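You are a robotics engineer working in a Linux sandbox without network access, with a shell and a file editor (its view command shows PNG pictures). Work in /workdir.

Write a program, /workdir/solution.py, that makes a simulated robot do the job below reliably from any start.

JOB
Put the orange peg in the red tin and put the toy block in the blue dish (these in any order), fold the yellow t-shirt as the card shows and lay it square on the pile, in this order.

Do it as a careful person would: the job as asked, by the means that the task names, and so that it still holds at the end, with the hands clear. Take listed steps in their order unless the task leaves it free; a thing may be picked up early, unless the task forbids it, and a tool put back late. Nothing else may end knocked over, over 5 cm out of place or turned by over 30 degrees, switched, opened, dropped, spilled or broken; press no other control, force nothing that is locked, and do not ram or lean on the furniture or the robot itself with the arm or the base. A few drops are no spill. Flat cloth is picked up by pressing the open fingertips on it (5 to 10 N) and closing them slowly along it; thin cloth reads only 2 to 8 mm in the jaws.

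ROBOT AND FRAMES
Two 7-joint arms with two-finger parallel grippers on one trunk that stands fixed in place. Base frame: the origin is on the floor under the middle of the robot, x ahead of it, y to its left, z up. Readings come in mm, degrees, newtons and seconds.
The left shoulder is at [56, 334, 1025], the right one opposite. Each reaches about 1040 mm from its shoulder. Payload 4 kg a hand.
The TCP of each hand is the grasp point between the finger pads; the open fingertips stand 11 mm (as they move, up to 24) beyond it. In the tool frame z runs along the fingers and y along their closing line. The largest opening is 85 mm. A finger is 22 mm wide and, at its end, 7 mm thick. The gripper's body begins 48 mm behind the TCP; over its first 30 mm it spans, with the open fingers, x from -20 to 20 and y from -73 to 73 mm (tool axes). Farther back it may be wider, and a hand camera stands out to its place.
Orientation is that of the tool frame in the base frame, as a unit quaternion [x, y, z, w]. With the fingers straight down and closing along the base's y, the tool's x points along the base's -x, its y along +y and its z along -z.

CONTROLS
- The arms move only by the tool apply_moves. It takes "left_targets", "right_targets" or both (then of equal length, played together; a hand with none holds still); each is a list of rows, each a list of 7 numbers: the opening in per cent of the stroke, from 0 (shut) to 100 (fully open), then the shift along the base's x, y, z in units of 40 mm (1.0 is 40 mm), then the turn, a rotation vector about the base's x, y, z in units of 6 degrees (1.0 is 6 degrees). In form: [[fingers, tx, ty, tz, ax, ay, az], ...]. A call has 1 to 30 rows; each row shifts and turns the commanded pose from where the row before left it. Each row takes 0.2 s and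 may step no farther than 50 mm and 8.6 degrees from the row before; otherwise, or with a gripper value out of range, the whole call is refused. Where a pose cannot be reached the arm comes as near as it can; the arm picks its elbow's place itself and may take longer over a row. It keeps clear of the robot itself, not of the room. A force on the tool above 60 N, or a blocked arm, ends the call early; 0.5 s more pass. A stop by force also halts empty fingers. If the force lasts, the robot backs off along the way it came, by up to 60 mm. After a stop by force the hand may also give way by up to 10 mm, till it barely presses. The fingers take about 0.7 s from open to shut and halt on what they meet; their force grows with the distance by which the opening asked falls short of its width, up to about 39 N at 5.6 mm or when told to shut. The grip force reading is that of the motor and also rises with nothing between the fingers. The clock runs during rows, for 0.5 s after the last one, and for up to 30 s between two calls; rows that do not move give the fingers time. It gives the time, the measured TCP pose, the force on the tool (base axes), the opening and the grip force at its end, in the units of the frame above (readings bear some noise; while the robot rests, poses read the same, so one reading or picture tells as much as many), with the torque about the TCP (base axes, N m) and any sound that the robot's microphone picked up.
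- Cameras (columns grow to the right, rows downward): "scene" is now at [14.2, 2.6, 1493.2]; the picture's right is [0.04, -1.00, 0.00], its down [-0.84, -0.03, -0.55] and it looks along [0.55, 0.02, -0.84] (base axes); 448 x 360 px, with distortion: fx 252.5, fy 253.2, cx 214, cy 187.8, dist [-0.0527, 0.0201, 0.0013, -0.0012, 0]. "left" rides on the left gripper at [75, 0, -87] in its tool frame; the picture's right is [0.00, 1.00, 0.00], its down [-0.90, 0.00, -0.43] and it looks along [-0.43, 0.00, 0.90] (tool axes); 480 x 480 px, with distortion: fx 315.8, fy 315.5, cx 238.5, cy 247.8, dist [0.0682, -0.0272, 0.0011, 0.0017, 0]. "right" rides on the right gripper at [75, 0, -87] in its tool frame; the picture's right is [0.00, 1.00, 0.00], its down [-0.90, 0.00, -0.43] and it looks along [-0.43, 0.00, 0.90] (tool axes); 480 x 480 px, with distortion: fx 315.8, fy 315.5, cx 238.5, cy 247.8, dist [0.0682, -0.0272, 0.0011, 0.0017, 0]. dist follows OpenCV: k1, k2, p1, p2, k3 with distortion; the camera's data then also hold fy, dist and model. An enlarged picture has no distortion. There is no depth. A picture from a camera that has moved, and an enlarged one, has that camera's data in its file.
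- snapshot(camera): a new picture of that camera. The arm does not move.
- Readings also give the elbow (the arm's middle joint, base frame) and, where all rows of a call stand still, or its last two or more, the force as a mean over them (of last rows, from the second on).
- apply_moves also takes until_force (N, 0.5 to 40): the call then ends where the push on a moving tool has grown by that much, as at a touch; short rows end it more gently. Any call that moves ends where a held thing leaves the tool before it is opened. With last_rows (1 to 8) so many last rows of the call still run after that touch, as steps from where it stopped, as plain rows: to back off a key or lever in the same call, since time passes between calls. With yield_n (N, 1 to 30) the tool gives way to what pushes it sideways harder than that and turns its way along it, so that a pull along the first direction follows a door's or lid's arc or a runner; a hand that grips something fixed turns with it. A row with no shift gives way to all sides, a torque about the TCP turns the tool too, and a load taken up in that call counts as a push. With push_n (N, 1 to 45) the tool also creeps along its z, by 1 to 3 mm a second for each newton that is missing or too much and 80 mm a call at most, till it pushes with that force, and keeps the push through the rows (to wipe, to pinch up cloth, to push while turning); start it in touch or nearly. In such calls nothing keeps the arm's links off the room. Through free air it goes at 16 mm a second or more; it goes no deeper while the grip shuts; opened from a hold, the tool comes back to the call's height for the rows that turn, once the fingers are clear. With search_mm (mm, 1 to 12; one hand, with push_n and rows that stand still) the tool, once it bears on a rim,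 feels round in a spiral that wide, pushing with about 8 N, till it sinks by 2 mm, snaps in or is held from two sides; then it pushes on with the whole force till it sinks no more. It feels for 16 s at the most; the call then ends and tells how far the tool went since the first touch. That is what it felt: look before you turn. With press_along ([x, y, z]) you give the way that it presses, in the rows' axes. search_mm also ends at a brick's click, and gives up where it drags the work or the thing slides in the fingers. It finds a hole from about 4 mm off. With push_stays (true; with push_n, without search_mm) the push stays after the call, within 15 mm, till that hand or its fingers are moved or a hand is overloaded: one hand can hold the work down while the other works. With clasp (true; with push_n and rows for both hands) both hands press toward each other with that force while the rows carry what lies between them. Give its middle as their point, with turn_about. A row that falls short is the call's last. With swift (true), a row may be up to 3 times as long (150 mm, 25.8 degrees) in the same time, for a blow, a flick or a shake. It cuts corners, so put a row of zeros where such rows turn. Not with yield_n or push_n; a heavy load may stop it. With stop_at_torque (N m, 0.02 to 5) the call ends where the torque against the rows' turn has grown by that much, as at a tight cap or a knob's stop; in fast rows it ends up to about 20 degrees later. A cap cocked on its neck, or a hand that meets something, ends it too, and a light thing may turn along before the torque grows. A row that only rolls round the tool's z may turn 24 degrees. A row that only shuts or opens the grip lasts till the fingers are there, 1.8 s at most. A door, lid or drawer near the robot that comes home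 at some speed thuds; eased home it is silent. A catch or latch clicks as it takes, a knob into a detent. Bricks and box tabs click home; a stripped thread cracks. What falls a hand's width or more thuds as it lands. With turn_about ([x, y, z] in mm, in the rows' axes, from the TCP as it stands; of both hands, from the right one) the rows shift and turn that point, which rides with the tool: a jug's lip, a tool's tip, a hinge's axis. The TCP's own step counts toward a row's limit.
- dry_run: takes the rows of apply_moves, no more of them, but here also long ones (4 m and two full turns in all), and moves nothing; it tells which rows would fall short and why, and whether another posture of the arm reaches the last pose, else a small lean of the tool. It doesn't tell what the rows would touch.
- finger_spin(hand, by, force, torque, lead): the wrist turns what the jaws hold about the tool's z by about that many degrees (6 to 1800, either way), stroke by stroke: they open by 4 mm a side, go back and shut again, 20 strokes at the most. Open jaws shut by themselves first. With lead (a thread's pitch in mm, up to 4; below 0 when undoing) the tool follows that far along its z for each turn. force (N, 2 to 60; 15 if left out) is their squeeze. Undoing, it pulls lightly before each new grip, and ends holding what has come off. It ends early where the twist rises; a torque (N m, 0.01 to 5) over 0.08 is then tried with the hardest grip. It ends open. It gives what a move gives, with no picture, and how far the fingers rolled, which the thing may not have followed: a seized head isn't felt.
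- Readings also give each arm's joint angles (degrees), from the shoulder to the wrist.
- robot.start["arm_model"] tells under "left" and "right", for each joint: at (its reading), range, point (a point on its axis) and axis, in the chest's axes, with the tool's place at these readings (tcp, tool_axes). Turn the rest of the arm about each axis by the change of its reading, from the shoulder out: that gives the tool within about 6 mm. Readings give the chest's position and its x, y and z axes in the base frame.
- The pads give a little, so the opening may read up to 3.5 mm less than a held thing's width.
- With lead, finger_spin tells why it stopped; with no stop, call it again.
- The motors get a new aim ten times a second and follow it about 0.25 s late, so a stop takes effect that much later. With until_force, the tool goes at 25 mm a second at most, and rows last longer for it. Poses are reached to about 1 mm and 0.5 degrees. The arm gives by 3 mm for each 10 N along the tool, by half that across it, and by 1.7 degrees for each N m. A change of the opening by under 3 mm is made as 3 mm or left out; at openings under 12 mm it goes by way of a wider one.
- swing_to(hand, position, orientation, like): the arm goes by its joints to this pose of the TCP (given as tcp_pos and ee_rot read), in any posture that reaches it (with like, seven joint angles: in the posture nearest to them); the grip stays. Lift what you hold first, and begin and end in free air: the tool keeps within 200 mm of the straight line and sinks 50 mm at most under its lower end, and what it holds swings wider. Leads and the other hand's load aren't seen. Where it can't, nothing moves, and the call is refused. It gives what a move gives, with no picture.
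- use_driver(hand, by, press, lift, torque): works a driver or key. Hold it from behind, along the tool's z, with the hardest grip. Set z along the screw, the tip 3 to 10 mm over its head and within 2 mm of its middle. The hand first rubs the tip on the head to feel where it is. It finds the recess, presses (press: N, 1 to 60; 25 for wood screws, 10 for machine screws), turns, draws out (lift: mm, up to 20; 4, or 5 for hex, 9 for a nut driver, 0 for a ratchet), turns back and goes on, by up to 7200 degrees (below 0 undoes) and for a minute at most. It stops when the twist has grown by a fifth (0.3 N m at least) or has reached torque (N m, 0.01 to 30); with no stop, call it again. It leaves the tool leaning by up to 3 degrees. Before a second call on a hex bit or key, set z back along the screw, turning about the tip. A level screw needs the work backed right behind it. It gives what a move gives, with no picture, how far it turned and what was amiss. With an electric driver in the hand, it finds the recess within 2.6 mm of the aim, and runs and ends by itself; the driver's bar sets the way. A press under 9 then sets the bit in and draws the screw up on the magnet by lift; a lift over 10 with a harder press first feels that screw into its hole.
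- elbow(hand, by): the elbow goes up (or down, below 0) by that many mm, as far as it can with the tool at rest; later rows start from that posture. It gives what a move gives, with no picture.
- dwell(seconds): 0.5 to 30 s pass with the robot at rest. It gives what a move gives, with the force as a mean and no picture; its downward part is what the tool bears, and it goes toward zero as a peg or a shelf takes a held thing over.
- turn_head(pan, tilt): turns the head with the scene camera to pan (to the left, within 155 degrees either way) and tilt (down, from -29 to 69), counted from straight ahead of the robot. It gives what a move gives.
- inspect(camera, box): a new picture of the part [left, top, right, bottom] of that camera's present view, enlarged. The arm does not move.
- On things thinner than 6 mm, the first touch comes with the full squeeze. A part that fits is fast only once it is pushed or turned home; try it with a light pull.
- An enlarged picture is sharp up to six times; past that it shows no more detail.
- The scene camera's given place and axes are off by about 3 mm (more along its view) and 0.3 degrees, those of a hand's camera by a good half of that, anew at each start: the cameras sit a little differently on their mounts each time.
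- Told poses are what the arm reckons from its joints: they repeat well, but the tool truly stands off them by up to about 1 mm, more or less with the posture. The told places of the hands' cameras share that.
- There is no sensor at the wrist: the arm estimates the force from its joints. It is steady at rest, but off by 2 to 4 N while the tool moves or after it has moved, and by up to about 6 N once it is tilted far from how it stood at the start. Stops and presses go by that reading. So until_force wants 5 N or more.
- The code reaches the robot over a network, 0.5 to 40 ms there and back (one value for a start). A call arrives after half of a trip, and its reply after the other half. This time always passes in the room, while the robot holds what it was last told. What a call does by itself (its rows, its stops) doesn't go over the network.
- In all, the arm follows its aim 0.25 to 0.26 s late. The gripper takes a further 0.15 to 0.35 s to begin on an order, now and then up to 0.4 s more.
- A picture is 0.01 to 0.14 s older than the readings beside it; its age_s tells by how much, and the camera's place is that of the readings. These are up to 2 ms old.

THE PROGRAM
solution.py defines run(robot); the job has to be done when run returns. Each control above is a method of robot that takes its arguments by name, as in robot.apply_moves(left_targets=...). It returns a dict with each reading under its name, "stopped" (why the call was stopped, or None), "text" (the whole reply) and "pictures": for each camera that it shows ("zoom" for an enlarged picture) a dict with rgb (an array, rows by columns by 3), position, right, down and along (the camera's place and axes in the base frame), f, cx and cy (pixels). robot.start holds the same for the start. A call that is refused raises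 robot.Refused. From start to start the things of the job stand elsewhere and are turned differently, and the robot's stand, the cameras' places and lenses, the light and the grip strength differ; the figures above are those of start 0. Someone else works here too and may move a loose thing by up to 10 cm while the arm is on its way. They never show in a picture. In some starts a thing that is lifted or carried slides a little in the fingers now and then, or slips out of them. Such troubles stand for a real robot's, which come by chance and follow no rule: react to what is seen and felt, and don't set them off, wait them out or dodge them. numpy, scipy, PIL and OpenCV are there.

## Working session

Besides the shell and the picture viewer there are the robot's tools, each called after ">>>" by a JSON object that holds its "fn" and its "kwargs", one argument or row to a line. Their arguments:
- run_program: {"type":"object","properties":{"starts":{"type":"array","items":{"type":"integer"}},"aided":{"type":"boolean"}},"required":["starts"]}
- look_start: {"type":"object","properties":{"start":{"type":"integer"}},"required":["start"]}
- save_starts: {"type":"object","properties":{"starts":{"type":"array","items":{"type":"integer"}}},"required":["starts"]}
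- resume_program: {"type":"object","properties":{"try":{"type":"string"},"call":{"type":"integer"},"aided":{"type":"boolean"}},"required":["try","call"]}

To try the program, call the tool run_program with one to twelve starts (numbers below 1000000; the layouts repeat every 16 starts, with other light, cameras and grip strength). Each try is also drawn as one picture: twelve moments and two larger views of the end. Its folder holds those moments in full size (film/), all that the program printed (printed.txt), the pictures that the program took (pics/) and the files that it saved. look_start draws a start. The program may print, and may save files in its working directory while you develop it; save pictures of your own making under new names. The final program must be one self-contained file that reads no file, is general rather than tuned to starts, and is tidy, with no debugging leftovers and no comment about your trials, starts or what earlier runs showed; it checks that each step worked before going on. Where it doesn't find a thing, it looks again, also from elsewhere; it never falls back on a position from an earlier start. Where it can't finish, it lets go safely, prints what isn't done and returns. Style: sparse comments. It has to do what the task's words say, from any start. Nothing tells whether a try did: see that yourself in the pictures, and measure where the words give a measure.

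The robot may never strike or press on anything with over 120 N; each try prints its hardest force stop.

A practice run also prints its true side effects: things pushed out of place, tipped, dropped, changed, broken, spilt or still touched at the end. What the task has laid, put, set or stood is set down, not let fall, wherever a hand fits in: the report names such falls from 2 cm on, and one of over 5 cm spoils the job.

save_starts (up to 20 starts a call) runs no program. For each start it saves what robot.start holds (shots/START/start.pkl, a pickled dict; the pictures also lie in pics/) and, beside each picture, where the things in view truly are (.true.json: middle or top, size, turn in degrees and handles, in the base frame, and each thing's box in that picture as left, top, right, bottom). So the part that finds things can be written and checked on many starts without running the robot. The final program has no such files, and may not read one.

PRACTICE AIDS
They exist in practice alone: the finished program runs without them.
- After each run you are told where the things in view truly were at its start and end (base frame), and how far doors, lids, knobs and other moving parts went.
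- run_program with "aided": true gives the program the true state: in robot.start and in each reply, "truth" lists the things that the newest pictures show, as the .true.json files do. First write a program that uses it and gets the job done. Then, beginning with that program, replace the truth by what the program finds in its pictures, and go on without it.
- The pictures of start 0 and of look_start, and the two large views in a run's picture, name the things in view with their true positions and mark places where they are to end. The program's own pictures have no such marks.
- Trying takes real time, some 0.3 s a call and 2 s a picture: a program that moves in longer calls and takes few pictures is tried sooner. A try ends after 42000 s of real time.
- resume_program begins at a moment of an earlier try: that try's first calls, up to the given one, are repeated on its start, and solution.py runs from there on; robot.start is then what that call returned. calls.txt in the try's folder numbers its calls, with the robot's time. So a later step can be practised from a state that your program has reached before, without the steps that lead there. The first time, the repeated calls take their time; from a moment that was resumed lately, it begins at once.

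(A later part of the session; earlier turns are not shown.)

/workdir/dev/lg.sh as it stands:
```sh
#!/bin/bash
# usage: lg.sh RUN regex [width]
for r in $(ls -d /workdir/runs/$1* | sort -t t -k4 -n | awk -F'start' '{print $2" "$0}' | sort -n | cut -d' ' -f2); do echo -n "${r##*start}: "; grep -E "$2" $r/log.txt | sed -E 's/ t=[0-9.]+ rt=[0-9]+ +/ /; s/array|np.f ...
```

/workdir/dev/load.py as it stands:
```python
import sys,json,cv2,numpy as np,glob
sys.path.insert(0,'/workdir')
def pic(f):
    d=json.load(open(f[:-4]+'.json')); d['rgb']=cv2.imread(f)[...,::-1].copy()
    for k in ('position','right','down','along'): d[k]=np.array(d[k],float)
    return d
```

>>> {"fn": "run_program", "kwargs": {
  "starts": [0,1,2,3,4,5,6,7,8,9,12,13]
}}

```text
start 0: the program ran to its end; ended at 285 s after 176 calls; force stops 0; side effects: none; picture: runs/021_start0/film.png
truly, at the start (base frame, mm): orange peg middle [529.0, 347.0, 748.0], turned -12.0 degrees; red tin top [655.0, 435.0, 744.0], turned -90.0 degrees; toy block middle [752.0, -197.0, 756.0], turned -147.0 degrees; blue dish top [695.0, -320.0, 744.0], turned -90.0 degrees; yellow t-shirt middle [640.0, 113.0, 742.0], its own corners (two of the hem, then the upper outer ends) [[443.0, 274.0, 742.0], [427.0, -27.0, 742.0], [729.0, -122.0, 743.0], [753.0, 337.0, 743.0]], the middle of its top edge [820.0, 103.0, 742.0], 100% lying open; red tin middle [655.0, 435.0, 760.0], turned -90.0 degrees; folded green t-shirt middle [531.0, -280.0, 791.0], turned -90.0 degrees; folded cream t-shirt middle [532.0, -275.0, 770.0], turned -89.0 degrees; folded blue t-shirt middle [527.0, -281.0, 750.0], turned -91.0 degrees
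truly, at the end (base frame, mm): orange peg middle [656.0, 434.0, 752.0], turned 13.0 degrees; red tin top [655.0, 435.0, 744.0], turned -90.0 degrees; toy block middle [700.0, -321.0, 760.0], turned -179.0 degrees; blue dish top [695.0, -320.0, 744.0], turned -90.0 degrees; yellow t-shirt middle [523.0, -291.0, 815.0], its own corners (two of the hem, then the upper outer ends) [[623.0, -256.0, 814.0], [621.0, -318.0, 821.0], [520.0, -263.0, 806.0], [515.0, -326.0, 811.0]], the middle of its top edge [600.0, -283.0, 812.0], 30% lying open; red tin middle [655.0, 435.0, 760.0], turned -90.0 degrees; folded green t-shirt middle [531.0, -280.0, 791.0], turned -90.0 degrees; folded cream t-shirt middle [532.0, -275.0, 770.0], turned -89.0 degrees; folded blue t-shirt middle [527.0, -281.0, 750.0], turned -91.0 degrees; blue dish middle [695.0, -320.0, 750.0], turned -90.0 degrees

start 1: the program ran to its end; ended at 271 s after 172 calls; force stops 0; side effects: none; picture: runs/021_start1/film.png
truly, at the start (base frame, mm): orange peg middle [466.0, 226.0, 748.0], turned 7.0 degrees; red tin top [501.0, 402.0, 744.0], turned -116.0 degrees; toy block middle [700.0, -307.0, 756.0], turned -131.0 degrees; blue dish top [695.0, -420.0, 744.0], turned -90.0 degrees; yellow t-shirt middle [625.0, -10.0, 742.0], its own corners (two of the hem, then the upper outer ends) [[420.0, 141.0, 742.0], [420.0, -161.0, 743.0], [726.0, -240.0, 743.0], [726.0, 220.0, 743.0]], the middle of its top edge [805.0, -10.0, 742.0], 100% lying open; folded green t-shirt middle [531.0, -380.0, 791.0], turned -90.0 degrees; folded cream t-shirt middle [532.0, -375.0, 770.0], turned -89.0 degrees; folded blue t-shirt middle [527.0, -381.0, 750.0], turned -91.0 degrees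; red tin middle [501.0, 402.0, 760.0], turned -116.0 degrees; blue dish middle [695.0, -420.0, 750.0], turned -90.0 degrees
truly, at the end (base frame, mm): orange peg middle [502.0, 404.0, 752.0], turned 14.0 degrees; red tin top [501.0, 402.0, 744.0], turned -116.0 degrees; toy block middle [696.0, -419.0, 760.0], turned 172.0 degrees; blue dish top [695.0, -420.0, 744.0], turned -90.0 degrees; yellow t-shirt middle [517.0, -394.0, 818.0], its own corners (two of the hem, then the upper outer ends) [[614.0, -361.0, 822.0], [603.0, -410.0, 825.0], [501.0, -341.0, 831.0], [505.0, -448.0, 822.0]], the middle of its top edge [585.0, -383.0, 811.0], 27% lying open; folded green t-shirt middle [531.0, -380.0, 791.0], turned -90.0 degrees; red tin middle [501.0, 402.0, 760.0], turned -116.0 degrees; folded cream t-shirt middle [532.0, -375.0, 770.0], turned -89.0 degrees; folded blue t-shirt middle [527.0, -381.0, 750.0], turned -91.0 degrees; blue dish middle [695.0, -420.0, 750.0], turned -90.0 degrees

start 2: the program ran to its end; ended at 191 s after 135 calls; force stops 0; side effects: none; picture: runs/021_start2/film.png
truly, at the start (base frame, mm): orange peg middle [471.0, 389.0, 748.0], turned 29.0 degrees; red tin top [655.0, 385.0, 744.0], turned -90.0 degrees; toy block middle [770.0, -219.0, 756.0], turned -109.0 degrees; blue dish top [695.0, -370.0, 744.0], turned -90.0 degrees; yellow t-shirt middle [641.0, 57.0, 742.0], its own corners (two of the hem, then the upper outer ends) [[442.0, 216.0, 742.0], [430.0, -85.0, 742.0], [732.0, -177.0, 743.0], [751.0, 283.0, 743.0]], the middle of its top edge [821.0, 50.0, 742.0], 100% lying open; red tin middle [655.0, 385.0, 760.0], turned -90.0 degrees; folded green t-shirt middle [531.0, -330.0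, 791.0], turned -90.0 degrees; folded cream t-shirt middle [532.0, -325.0, 770.0], turned -89.0 degrees; folded blue t-shirt middle [527.0, -331.0, 750.0], turned -91.0 degrees; blue dish middle [695.0, -370.0, 750.0], turned -90.0 degrees
truly, at the end (base frame, mm): orange peg middle [657.0, 383.0, 752.0], turned 6.0 degrees; red tin top [655.0, 385.0, 744.0], turned -90.0 degrees; toy block middle [697.0, -372.0, 760.0], turned -93.0 degrees; blue dish top [695.0, -370.0, 744.0], turned -90.0 degrees; yellow t-shirt middle [442.0, 283.0, 711.0], its own corners (two of the hem, then the upper outer ends) [[560.0, 230.0, 753.0], [533.0, 76.0, 753.0], [385.0, 131.0, 576.0], [447.0, 495.0, 741.0]], the middle of its top edge [385.0, 365.0, 606.0], 54% lying open; red tin middle [655.0, 385.0, 760.0], turned -90.0 degrees; folded green t-shirt middle [531.0, -330.0, 791.0], turned -90.0 degrees; folded cream t-shirt middle [532.0, -325.0, 770.0], turned -89.0 degrees; folded blue t-shirt middle [527.0, -331.0, 750.0], turned -91.0 degrees; blue dish middle [695.0, -370.0, 750.0], turned -90.0 degrees
a side of the t-shirt could not be folded in

start 3: the program ran to its end; ended at 282 s after 172 calls; force stops 0; side effects: none; picture: runs/021_start3/film.png
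truly, at the start (base frame, mm): orange peg middle [500.0, 358.0, 748.0], turned 108.0 degrees; red tin top [705.0, 385.0, 744.0], turned -90.0 degrees; toy block middle [663.0, -162.0, 756.0], turned 6.0 degrees; blue dish top [745.0, -370.0, 744.0], turned -90.0 degrees; yellow t-shirt middle [688.0, 54.0, 742.0], its own corners (two of the hem, then the upper outer ends) [[482.0, 203.0, 742.0], [484.0, -98.0, 743.0], [790.0, -176.0, 743.0], [787.0, 285.0, 743.0]], the middle of its top edge [868.0, 55.0, 742.0], 100% lying open; red tin middle [705.0, 385.0, 760.0], turned -90.0 degrees; folded green t-shirt middle [580.0, -330.0, 791.0], turned -90.0 degrees; folded cream t-shirt middle [582.0, -325.0, 770.0], turned -89.0 degrees; folded blue t-shirt middle [577.0, -331.0, 750.0], turned -91.0 degrees; blue dish middle [745.0, -370.0, 750.0], turned -90.0 degrees
truly, at the end (base frame, mm): orange peg middle [709.0, 384.0, 752.0], turned -171.0 degrees; red tin top [705.0, 385.0, 744.0], turned -90.0 degrees; toy block middle [740.0, -370.0, 760.0], turned 87.0 degrees; blue dish top [745.0, -370.0, 744.0], turned -90.0 degrees; yellow t-shirt middle [567.0, -340.0, 818.0], its own corners (two of the hem, then the upper outer ends) [[677.0, -282.0, 813.0], [653.0, -363.0, 819.0], [561.0, -299.0, 807.0], [572.0, -379.0, 823.0]], the middle of its top edge [615.0, -366.0, 822.0], 29% lying open; folded green t-shirt middle [580.0, -330.0, 791.0], turned -90.0 degrees; folded cream t-shirt middle [582.0, -325.0, 770.0], turned -89.0 degrees; folded blue t-shirt middle [577.0, -331.0, 750.0], turned -91.0 degrees; red tin middle [705.0, 385.0, 760.0], turned -90.0 degrees; blue dish middle [745.0, -370.0, 750.0], turned -90.0 degrees

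start 4: the program ran to its end; ended at 274 s after 176 calls; force stops 0; side effects: none; picture: runs/021_start4/film.png
truly, at the start (base frame, mm): orange peg middle [518.0, 287.0, 748.0], turned 12.0 degrees; red tin top [655.0, 385.0, 744.0], turned -90.0 degrees; toy block middle [693.0, -256.0, 756.0], turned 173.0 degrees; blue dish top [695.0, -370.0, 744.0], turned -90.0 degrees; yellow t-shirt middle [616.0, 59.0, 742.0], its own corners (two of the hem, then the upper outer ends) [[406.0, 203.0, 742.0], [416.0, -98.0, 742.0], [725.0, -167.0, 743.0], [709.0, 293.0, 743.0]], the middle of its top edge [796.0, 65.0, 742.0], 100% lying open; folded green t-shirt middle [531.0, -330.0, 791.0], turned -90.0 degrees; red tin middle [655.0, 385.0, 760.0], turned -90.0 degrees; folded cream t-shirt middle [532.0, -325.0, 770.0], turned -89.0 degrees; folded blue t-shirt middle [527.0, -331.0, 750.0], turned -91.0 degrees
truly, at the end (base frame, mm): orange peg middle [660.0, 380.0, 752.0], turned 2.0 degrees; red tin top [655.0, 385.0, 744.0], turned -90.0 degrees; toy block middle [704.0, -373.0, 760.0], turned 87.0 degrees; blue dish top [695.0, -370.0, 744.0], turned -90.0 degrees; yellow t-shirt middle [522.0, -336.0, 817.0], its own corners (two of the hem, then the upper outer ends) [[609.0, -339.0, 816.0], [611.0, -361.0, 818.0], [529.0, -294.0, 814.0], [523.0, -380.0, 818.0]], the middle of its top edge [603.0, -331.0, 819.0], 26% lying open; folded green t-shirt middle [531.0, -330.0, 791.0], turned -90.0 degrees; folded cream t-shirt middle [532.0, -325.0, 770.0], turned -89.0 degrees; folded blue t-shirt middle [527.0, -331.0, 750.0], turned -91.0 degrees; red tin middle [655.0, 385.0, 760.0], turned -90.0 degrees; blue dish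 middle [695.0, -370.0, 750.0], turned -90.0 degrees

start 5: the program ran to its end; ended at 281 s after 180 calls; force stops 0; side effects: none; picture: runs/021_start5/film.png
truly, at the start (base frame, mm): orange peg middle [545.0, 478.0, 748.0], turned -103.0 degrees; red tin top [655.0, 385.0, 744.0], turned -90.0 degrees; toy block middle [713.0, -223.0, 756.0], turned 2.0 degrees; blue dish top [695.0, -370.0, 744.0], turned -90.0 degrees; yellow t-shirt middle [629.0, 51.0, 742.0], its own corners (two of the hem, then the upper outer ends) [[437.0, 217.0, 742.0], [412.0, -83.0, 742.0], [711.0, -187.0, 743.0], [748.0, 272.0, 743.0]], the middle of its top edge [808.0, 36.0, 742.0], 100% lying open; folded green t-shirt middle [530.0, -330.0, 791.0], turned -90.0 degrees; folded cream t-shirt middle [532.0, -325.0, 770.0], turned -89.0 degrees; folded blue t-shirt middle [527.0, -331.0, 750.0], turned -91.0 degrees; red tin middle [655.0, 385.0, 760.0], turned -90.0 degrees; blue dish middle [695.0, -370.0, 750.0], turned -90.0 degrees
truly, at the end (base frame, mm): orange peg middle [661.0, 387.0, 752.0], turned -179.0 degrees; red tin top [655.0, 385.0, 744.0], turned -90.0 degrees; toy block middle [696.0, -368.0, 760.0], turned -3.0 degrees; blue dish top [695.0, -370.0, 744.0], turned -90.0 degrees; yellow t-shirt middle [511.0, -318.0, 818.0], its own corners (two of the hem, then the upper outer ends) [[599.0, -294.0, 809.0], [582.0, -322.0, 817.0], [501.0, -299.0, 806.0], [507.0, -346.0, 821.0]], the middle of its top edge [582.0, -329.0, 824.0], 27% lying open; folded green t-shirt middle [530.0, -330.0, 791.0], turned -90.0 degrees; folded cream t-shirt middle [532.0, -325.0, 770.0], turned -89.0 degrees; folded blue t-shirt middle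 [527.0, -331.0, 750.0], turned -91.0 degrees; red tin middle [655.0, 385.0, 760.0], turned -90.0 degrees; blue dish middle [695.0, -370.0, 750.0], turned -90.0 degrees

start 6: the program ran to its end; ended at 294 s after 184 calls; force stops 0; side effects: none; picture: runs/021_start6/film.png
truly, at the start (base frame, mm): orange peg middle [560.0, 444.0, 748.0], turned 9.0 degrees; red tin top [655.0, 335.0, 744.0], turned -90.0 degrees; toy block middle [776.0, -267.0, 756.0], turned 148.0 degrees; blue dish top [695.0, -420.0, 744.0], turned -90.0 degrees; yellow t-shirt middle [625.0, -10.0, 742.0], its own corners (two of the hem, then the upper outer ends) [[420.0, 141.0, 742.0], [420.0, -161.0, 743.0], [726.0, -240.0, 743.0], [726.0, 220.0, 743.0]], the middle of its top edge [805.0, -10.0, 742.0], 100% lying open; folded green t-shirt middle [530.0, -380.0, 791.0], turned -90.0 degrees; folded cream t-shirt middle [532.0, -375.0, 770.0], turned -89.0 degrees; folded blue t-shirt middle [527.0, -381.0, 750.0], turned -91.0 degrees; red tin middle [655.0, 335.0, 760.0], turned -90.0 degrees; blue dish middle [695.0, -420.0, 750.0], turned -90.0 degrees
truly, at the end (base frame, mm): orange peg middle [657.0, 333.0, 752.0], turned 4.0 degrees; red tin top [655.0, 335.0, 744.0], turned -90.0 degrees; toy block middle [697.0, -421.0, 760.0], turned 172.0 degrees; blue dish top [695.0, -420.0, 744.0], turned -90.0 degrees; yellow t-shirt middle [501.0, -397.0, 819.0], its own corners (two of the hem, then the upper outer ends) [[591.0, -360.0, 815.0], [596.0, -406.0, 820.0], [506.0, -361.0, 819.0], [499.0, -415.0, 820.0]], the middle of its top edge [543.0, -421.0, 836.0], 29% lying open; folded green t-shirt middle [530.0, -380.0, 791.0], turned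 -90.0 degrees; folded cream t-shirt middle [532.0, -375.0, 770.0], turned -89.0 degrees; folded blue t-shirt middle [527.0, -381.0, 750.0], turned -91.0 degrees; blue dish middle [695.0, -420.0, 750.0], turned -90.0 degrees; red tin middle [655.0, 335.0, 760.0], turned -90.0 degrees

start 7: the program ran to its end; ended at 281 s after 172 calls; force stops 0; side effects: none; picture: runs/021_start7/film.png
truly, at the start (base frame, mm): orange peg middle [493.0, 303.0, 748.0], turned -118.0 degrees; red tin top [614.0, 363.0, 744.0], turned 75.0 degrees; toy block middle [586.0, -161.0, 756.0], turned 158.0 degrees; blue dish top [695.0, -370.0, 744.0], turned -90.0 degrees; yellow t-shirt middle [625.0, 40.0, 742.0], its own corners (two of the hem, then the upper outer ends) [[420.0, 191.0, 742.0], [420.0, -111.0, 743.0], [726.0, -190.0, 743.0], [726.0, 270.0, 743.0]], the middle of its top edge [805.0, 40.0, 742.0], 100% lying open; folded green t-shirt middle [530.0, -330.0, 791.0], turned -90.0 degrees; folded cream t-shirt middle [532.0, -325.0, 770.0], turned -89.0 degrees; folded blue t-shirt middle [527.0, -331.0, 750.0], turned -91.0 degrees; red tin middle [614.0, 363.0, 760.0], turned 75.0 degrees; blue dish middle [695.0, -370.0, 750.0], turned -90.0 degrees
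truly, at the end (base frame, mm): orange peg middle [619.0, 362.0, 752.0], turned 180.0 degrees; red tin top [614.0, 363.0, 744.0], turned 75.0 degrees; toy block middle [694.0, -370.0, 760.0], turned 177.0 degrees; blue dish top [695.0, -370.0, 744.0], turned -90.0 degrees; yellow t-shirt middle [509.0, -325.0, 815.0], its own corners (two of the hem, then the upper outer ends) [[606.0, -305.0, 818.0], [591.0, -363.0, 817.0], [511.0, -272.0, 810.0], [523.0, -366.0, 816.0]], the middle of its top edge [590.0, -335.0, 808.0], 27% lying open; folded green t-shirt middle [530.0, -330.0, 791.0], turned -90.0 degrees; folded cream t-shirt middle [532.0, -325.0, 770.0], turned -89.0 degrees; folded blue t-shirt middle [527.0, -331.0, 750.0], turned -91.0 degrees; red tin middle [614.0, 363.0, 760.0], turned 75.0 degrees; blue dish middle [695.0, -370.0, 750.0], turned -90.0 degrees

start 8: the program ran to its end; ended at 285 s after 176 calls; force stops 0; side effects: none; picture: runs/021_start8/film.png
truly, at the start (base frame, mm): orange peg middle [476.0, 276.0, 748.0], turned -175.0 degrees; red tin top [655.0, 335.0, 744.0], turned -90.0 degrees; toy block middle [749.0, -312.0, 756.0], turned 1.0 degrees; blue dish top [695.0, -420.0, 744.0], turned -90.0 degrees; yellow t-shirt middle [625.0, -10.0, 742.0], its own corners (two of the hem, then the upper outer ends) [[420.0, 141.0, 742.0], [420.0, -161.0, 743.0], [726.0, -240.0, 743.0], [726.0, 220.0, 743.0]], the middle of its top edge [805.0, -10.0, 742.0], 100% lying open; red tin middle [655.0, 335.0, 760.0], turned -90.0 degrees; folded green t-shirt middle [531.0, -380.0, 791.0], turned -90.0 degrees; folded cream t-shirt middle [532.0, -375.0, 770.0], turned -89.0 degrees; folded blue t-shirt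 middle [527.0, -381.0, 750.0], turned -91.0 degrees
truly, at the end (base frame, mm): orange peg middle [659.0, 334.0, 752.0], turned -177.0 degrees; red tin top [655.0, 335.0, 744.0], turned -90.0 degrees; toy block middle [696.0, -421.0, 760.0], turned 82.0 degrees; blue dish top [695.0, -420.0, 744.0], turned -90.0 degrees; yellow t-shirt middle [511.0, -399.0, 820.0], its own corners (two of the hem, then the upper outer ends) [[599.0, -368.0, 814.0], [618.0, -403.0, 820.0], [495.0, -355.0, 817.0], [520.0, -436.0, 831.0]], the middle of its top edge [549.0, -422.0, 832.0], 29% lying open; folded green t-shirt middle [531.0, -380.0, 791.0], turned -90.0 degrees; folded cream t-shirt middle [532.0, -375.0, 770.0], turned -89.0 degrees; folded blue t-shirt middle [527.0, -381.0, 750.0], turned -91.0 degrees; blue dish middle [695.0, -420.0, 750.0], turned -90.0 degrees; red tin middle [655.0, 335.0, 760.0], turned -90.0 degrees

start 9: the program ran to its end; ended at 81 s after 65 calls; force stops 0; side effects: kt clip0 is still touched; picture: runs/021_start9/film.png
truly, at the start (base frame, mm): orange peg middle [451.0, 206.0, 748.0], turned -103.0 degrees; red tin top [655.0, 285.0, 744.0], turned -90.0 degrees; toy block middle [728.0, -354.0, 756.0], turned 131.0 degrees; blue dish top [695.0, -470.0, 744.0], turned -90.0 degrees; yellow t-shirt middle [626.0, -39.0, 742.0], its own corners (two of the hem, then the upper outer ends) [[418.0, 107.0, 742.0], [424.0, -194.0, 742.0], [732.0, -267.0, 743.0], [722.0, 193.0, 743.0]], the middle of its top edge [806.0, -35.0, 742.0], 100% lying open; red tin middle [655.0, 285.0, 760.0], turned -90.0 degrees; folded green t-shirt middle [530.0, -430.0, 791.0], turned -90.0 degrees; folded cream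 t-shirt middle [532.0, -425.0, 770.0], turned -89.0 degrees; folded blue t-shirt middle [527.0, -431.0, 750.0], turned -91.0 degrees
truly, at the end (base frame, mm): orange peg middle [600.0, 289.0, 885.0], turned 175.0 degrees; red tin top [655.0, 285.0, 744.0], turned -90.0 degrees; toy block middle [728.0, -354.0, 756.0], turned 131.0 degrees; blue dish top [695.0, -470.0, 744.0], turned -90.0 degrees; yellow t-shirt middle [626.0, -39.0, 742.0], its own corners (two of the hem, then the upper outer ends) [[418.0, 107.0, 742.0], [424.0, -194.0, 742.0], [732.0, -267.0, 743.0], [722.0, 193.0, 743.0]], the middle of its top edge [806.0, -35.0, 742.0], 100% lying open; red tin middle [655.0, 285.0, 760.0], turned -90.0 degrees; folded green t-shirt middle [530.0, -430.0, 791.0], turned -90.0 degrees; folded cream t-shirt middle [532.0, -425.0, 770.0], turned -89.0 degrees; folded blue t-shirt middle [527.0, -431.0, 750.0], turned -91.0 degrees; blue dish middle [695.0, -470.0, 750.0], turned -90.0 degrees
the orange peg did not reach the floor of the red tin

start 12: the program ran to its end; ended at 135 s after 84 calls; force stops 0; side effects: kt tee is still touched; picture: runs/021_start12/film.png
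truly, at the start (base frame, mm): orange peg middle [522.0, 347.0, 748.0], turned -69.0 degrees; red tin top [655.0, 385.0, 744.0], turned -90.0 degrees; toy block middle [722.0, -219.0, 756.0], turned 92.0 degrees; blue dish top [744.0, -325.0, 744.0], turned -180.0 degrees; yellow t-shirt middle [624.0, 67.0, 742.0], its own corners (two of the hem, then the upper outer ends) [[416.0, 213.0, 742.0], [422.0, -88.0, 742.0], [730.0, -161.0, 743.0], [720.0, 299.0, 743.0]], the middle of its top edge [804.0, 71.0, 742.0], 100% lying open; red tin middle [655.0, 385.0, 760.0], turned -90.0 degrees; folded green t-shirt middle [546.0, -338.0, 791.0], turned -86.0 degrees; folded cream t-shirt middle [546.0, -330.0, 770.0], turned -85.0 degrees; folded blue t-shirt middle [542.0, -338.0, 750.0], turned -87.0 degrees
truly, at the end (base frame, mm): orange peg middle [654.0, 381.0, 752.0], turned 2.0 degrees; red tin top [655.0, 385.0, 744.0], turned -90.0 degrees; toy block middle [748.0, -326.0, 760.0], turned 0.0 degrees; blue dish top [744.0, -325.0, 744.0], turned -180.0 degrees; yellow t-shirt middle [562.0, 21.0, 745.0], its own corners (two of the hem, then the upper outer ends) [[756.0, 110.0, 777.0], [759.0, -115.0, 751.0], [476.0, -200.0, 753.0], [474.0, 244.0, 746.0]], the middle of its top edge [390.0, 20.0, 742.0], 91% lying open; folding card middle [955.0, -50.0, 873.0], turned -97.0 degrees; red tin middle [655.0, 385.0, 760.0], turned -90.0 degrees; folded green t-shirt middle [546.0, -338.0, 791.0], turned -86.0 degrees; folded cream t-shirt middle [546.0, -330.0, 770.0], turned -85.0 degrees; folded blue t-shirt middle [542.0, -338.0, 750.0], turned -87.0 degrees; blue dish middle [744.0, -325.0, 750.0], turned -180.0 degrees
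an arm could not make its move

start 13: the program ran to its end; ended at 278 s after 172 calls; force stops 0; side effects: none; picture: runs/021_start13/film.png
truly, at the start (base frame, mm): orange peg middle [599.0, 328.0, 748.0], turned 24.0 degrees; red tin top [568.0, 482.0, 744.0], turned -106.0 degrees; toy block middle [725.0, -205.0, 756.0], turned 108.0 degrees; blue dish top [695.0, -320.0, 744.0], turned -90.0 degrees; yellow t-shirt middle [625.0, 90.0, 742.0], its own corners (two of the hem, then the upper outer ends) [[420.0, 241.0, 742.0], [420.0, -61.0, 743.0], [726.0, -140.0, 743.0], [726.0, 320.0, 743.0]], the middle of its top edge [805.0, 90.0, 742.0], 100% lying open; red tin middle [568.0, 482.0, 760.0], turned -106.0 degrees; folded green t-shirt middle [531.0, -280.0, 791.0], turned -90.0 degrees; folded cream t-shirt middle [532.0, -275.0, 770.0], turned -89.0 degrees; folded blue t-shirt middle [527.0, -281.0, 750.0], turned -91.0 degrees; blue dish middle [695.0, -320.0, 750.0], turned -90.0 degrees
truly, at the end (base frame, mm): orange peg middle [571.0, 481.0, 752.0], turned 16.0 degrees; red tin top [568.0, 482.0, 744.0], turned -106.0 degrees; toy block middle [702.0, -319.0, 760.0], turned -178.0 degrees; yellow t-shirt middle [508.0, -236.0, 797.0], its own corners (two of the hem, then the upper outer ends) [[643.0, -299.0, 805.0], [621.0, -337.0, 814.0], [500.0, -158.0, 768.0], [412.0, -202.0, 777.0]], the middle of its top edge [441.0, -125.0, 742.0], 38% lying open; red tin middle [568.0, 482.0, 760.0], turned -106.0 degrees; folded green t-shirt middle [531.0, -280.0, 791.0], turned -90.0 degrees; folded cream t-shirt middle [532.0, -275.0, 770.0], turned -89.0 degrees; folded blue t-shirt middle [527.0, -281.0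, 750.0], turned -91.0 degrees; blue dish middle [695.0, -320.0, 750.0], turned -90.0 degrees
```

```bash
cd /workdir && python3 dev/stage.py 021; cp /tmp/a.png /tmp/b.png; python3 dev/grid.py 021 right -4,-1 6 250 0.05,0,0.95,0.7; dev/lg.sh 021 '^side|slant|over|MISS|NOT|^bundle|^end' 330 x | sed -E 's/, 74[0-9]\. ?,|, 8[01][0-9.]+ ?,/,/g'; dev/lg.sh 021 'vessel' 200 x; tail -3 runs/021_start12/log.txt | cut -c1-420; tail -22 runs/021_start2/log.txt | cut -c1-130 | head -14
```

```text
0: side 145 233 ;side 88 224 ;side 84 88 ;side 149 229 ;side 90 215 ;side 90 92 ;slant 10 draw 71 ;over -7 ;bundle 541.5, 84.5, 1., 0., 0., 193.0, 189.0 ;end 539.5 , -285.5 , 1., 0., 0., 194.99, 196.99 ;
1: side 145 234 ;side 83 226 ;side 80 80 ;side 141 232 ;side 85 227 ;side 87 87 ;slant 8 draw 63 ;over -1 ;bundle 530.71, 8.79, 1. , 0.06, 0. , 197.19, 187.76 ;end 540.49, -392.1 , 1. , -0.01, 0. , 190.27, 190.48 ;
2: side 144 232 ;side 83 224 ;side 0 334 ;NOT TAKEN ;side 0 334 ;NOT TAKEN ;side 0 334 ;NOT TAKEN ;side 0 334 ;NOT TAKEN ;
3: side 144 231 ;side 91 216 ;side 85 86 ;side 144 227 ;side 81 218 ;side 80 91 ;slant 18 draw 68 ;over -2 ;bundle 579.81, 25.44, 1. , 0.03, 0. , 191.26, 192.64 ;end 588.09, -329.61, 0.99, 0.12, 0. , 204.71, 192.12 ;
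4: side 146 233 ;side 71 209 ;side 69 80 ;side 149 228 ;side 83 205 ;side 85 91 ;slant 8 draw 67 ;over 4 ;bundle 528.39, 31.92, 1. , -0.03, 0. , 193.85, 179.43 ;end 543.07, -332.3 , 1. , -0.08, 0. , 189.83, 188.80 ;
5: side 145 229 ;side 78 220 ;side 78 91 ;side 144 227 ;side 80 215 ;side 80 95 ;slant 8 draw 74 ;over -4 ;bundle 531.12, 21.1 , 1. , 0.07, 0. , 196.67, 193.10 ;end 526.49, -317.34, 1. , 0.03, 0. , 186.92, 199.91 ;
6: side 144 232 ;side 78 222 ;side 78 88 ;side 146 229 ;side 89 214 ;side 89 94 ;slant 8 draw 72 ;over -3 ;bundle 538.14, 4.24, 1. , 0.02, 0. , 194.40, 189.89 ;end 519.96, -380.41, 0.97, 0.25, 0. , 199.37, 193.93 ;
7: side 146 231 ;side 86 225 ;side 86 87 ;side 140 232 ;side 81 230 ;side 83 85 ;slant 8 draw 58 ;over -2 ;bundle 533.5, 32.5, 1., 0., 0., 201.0, 185.0 ;end 519.5 , -328.29, 1. , -0.06, 0. , 191.14, 189.20 ;
8: side 145 233 ;side 75 222 ;side 75 84 ;side 147 231 ;side 79 219 ;side 80 91 ;slant 8 draw 67 ;over -13 ;bundle 539.29, -6.24, 1. , -0.02, 0. , 192.48, 177.05 ;end 534.78, -385.61, 0.98, 0.22, 0. , 215.20, 183.97 ;
9: 
12: side 146 237 ;
13: side 147 235 ;side 78 218 ;side 77 80 ;side 147 232 ;side 82 218 ;side 83 84 ;slant 8 draw 67 ;over 1 ;bundle 536.49, 69.12, 1. , 0.02, 0. , 194.98, 177.69 ;end 533.83, -271.6 , 0.81, -0.59, 0. , 244.84, 151.59 ;
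0: vessel 3.5 -0.5 20. ;vessel 14.05 -0.42 10. ;vessel 11.41 -0.79 10. ;
1: vessel -2.6 -0.7 20. ;vessel 8.5 -1.5 10. ;
2: vessel -1.5 0. 20. ;vessel 12.86 0.53 10. ;vessel 10.06 0.03 10. ;
3: vessel -2. -0.5 20. ;vessel 11.69 0.03 10. ;
4: vessel -3. 0.5 20. ;vessel 12.36 -0. 10. ;vessel 8.47 -0.04 10. ;
5: vessel -1.5 -0.5 20. ;vessel 14.03 -1.75 10. ;vessel 12.31 -1.47 10. ;vessel 9.37 -0.43 10. ;
6: vessel -0.5 1. 20. ;vessel 14.96 -2.3 10. ;vessel 11.99 -2.6 10. ;vessel 11.95 -2.26 10. ;vessel 7. 0. 10. ;
7: vessel -1.39 0.11 20. ;vessel 11.94 0.11 10. ;
8: vessel 3.5 0.5 20. ;vessel 13.17 -1.85 10. ;vessel 11.52 -2.14 10. ;
9: vessel None ;vessel None ;vessel None ;vessel None ;vessel None ;vessel None ;vessel None ;vessel None ;
12: vessel -1. -0.5 20. ;vessel 11.21 -0.07 10. ;
13: vessel -1.81 -0.59 20. ;vessel 9.71 -1.4 10. ;
shut t=132.3 rt=407  | l [732, 142, 743] F[-2, 0, 5] w3.2
!! left hand out of reach, approached as far as the arm can: row 5 (row 5: joint 7 at its end (1 is at the shoulder); short by 8.0 mm and 1.0 degrees) q[[44, 85, 100, 50, 91, -90, -175]] t=134.8 rt=440  | l [732, 106, 777] F[0, -1, -1] w3.2
TROUBLE an arm could not make its move t=134.8 rt=440  | l [732, 106, 777] F[0, -1, -1] w3.2
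shirt Shirt(hem=array([752.95,  40.04, 743.  ]), axis=array([-1.  , -0.03,  0.  ]), scale=array([0.95, 0.97]), match=np.float64(0.
side 144 232 t=109.2 rt=324 
offset [-2.5] t=115.7 rt=329  | l [707, 173, 784] F[0, 0, 1] w36.4
down t=118.2 rt=341  | l [707, 171, 741] F[-1, 1, 7] w36.4
shut t=120.1 rt=359  | l [708, 155, 743] F[0, 2, 8] w3.7
side 83 224 t=129.9 rt=427 
offset [-3.5] t=135.5 rt=431  | l [506, 240, 783] F[0, 0, 3] w30.3
down t=138.2 rt=448  | l [506, 235, 742] F[-1, 0, 6] w30.3
shut t=140.2 rt=474  | l [501, 223, 742] F[1, 2, 8] w1.7
side 0 334 t=151.7 rt=596 
offset [None] t=156.9 rt=607  | l [360, 327, 784] F[-1, -1, 3] w29.6
NOT TAKEN t=156.9 rt=607  | l [360, 327, 784] F[-1, -1, 3] w29.6
side 0 334 t=162.2 rt=611 
offset [None] t=167.4 rt=616  | l [356, 326, 783] F[1, -1, 2] w29.6
```

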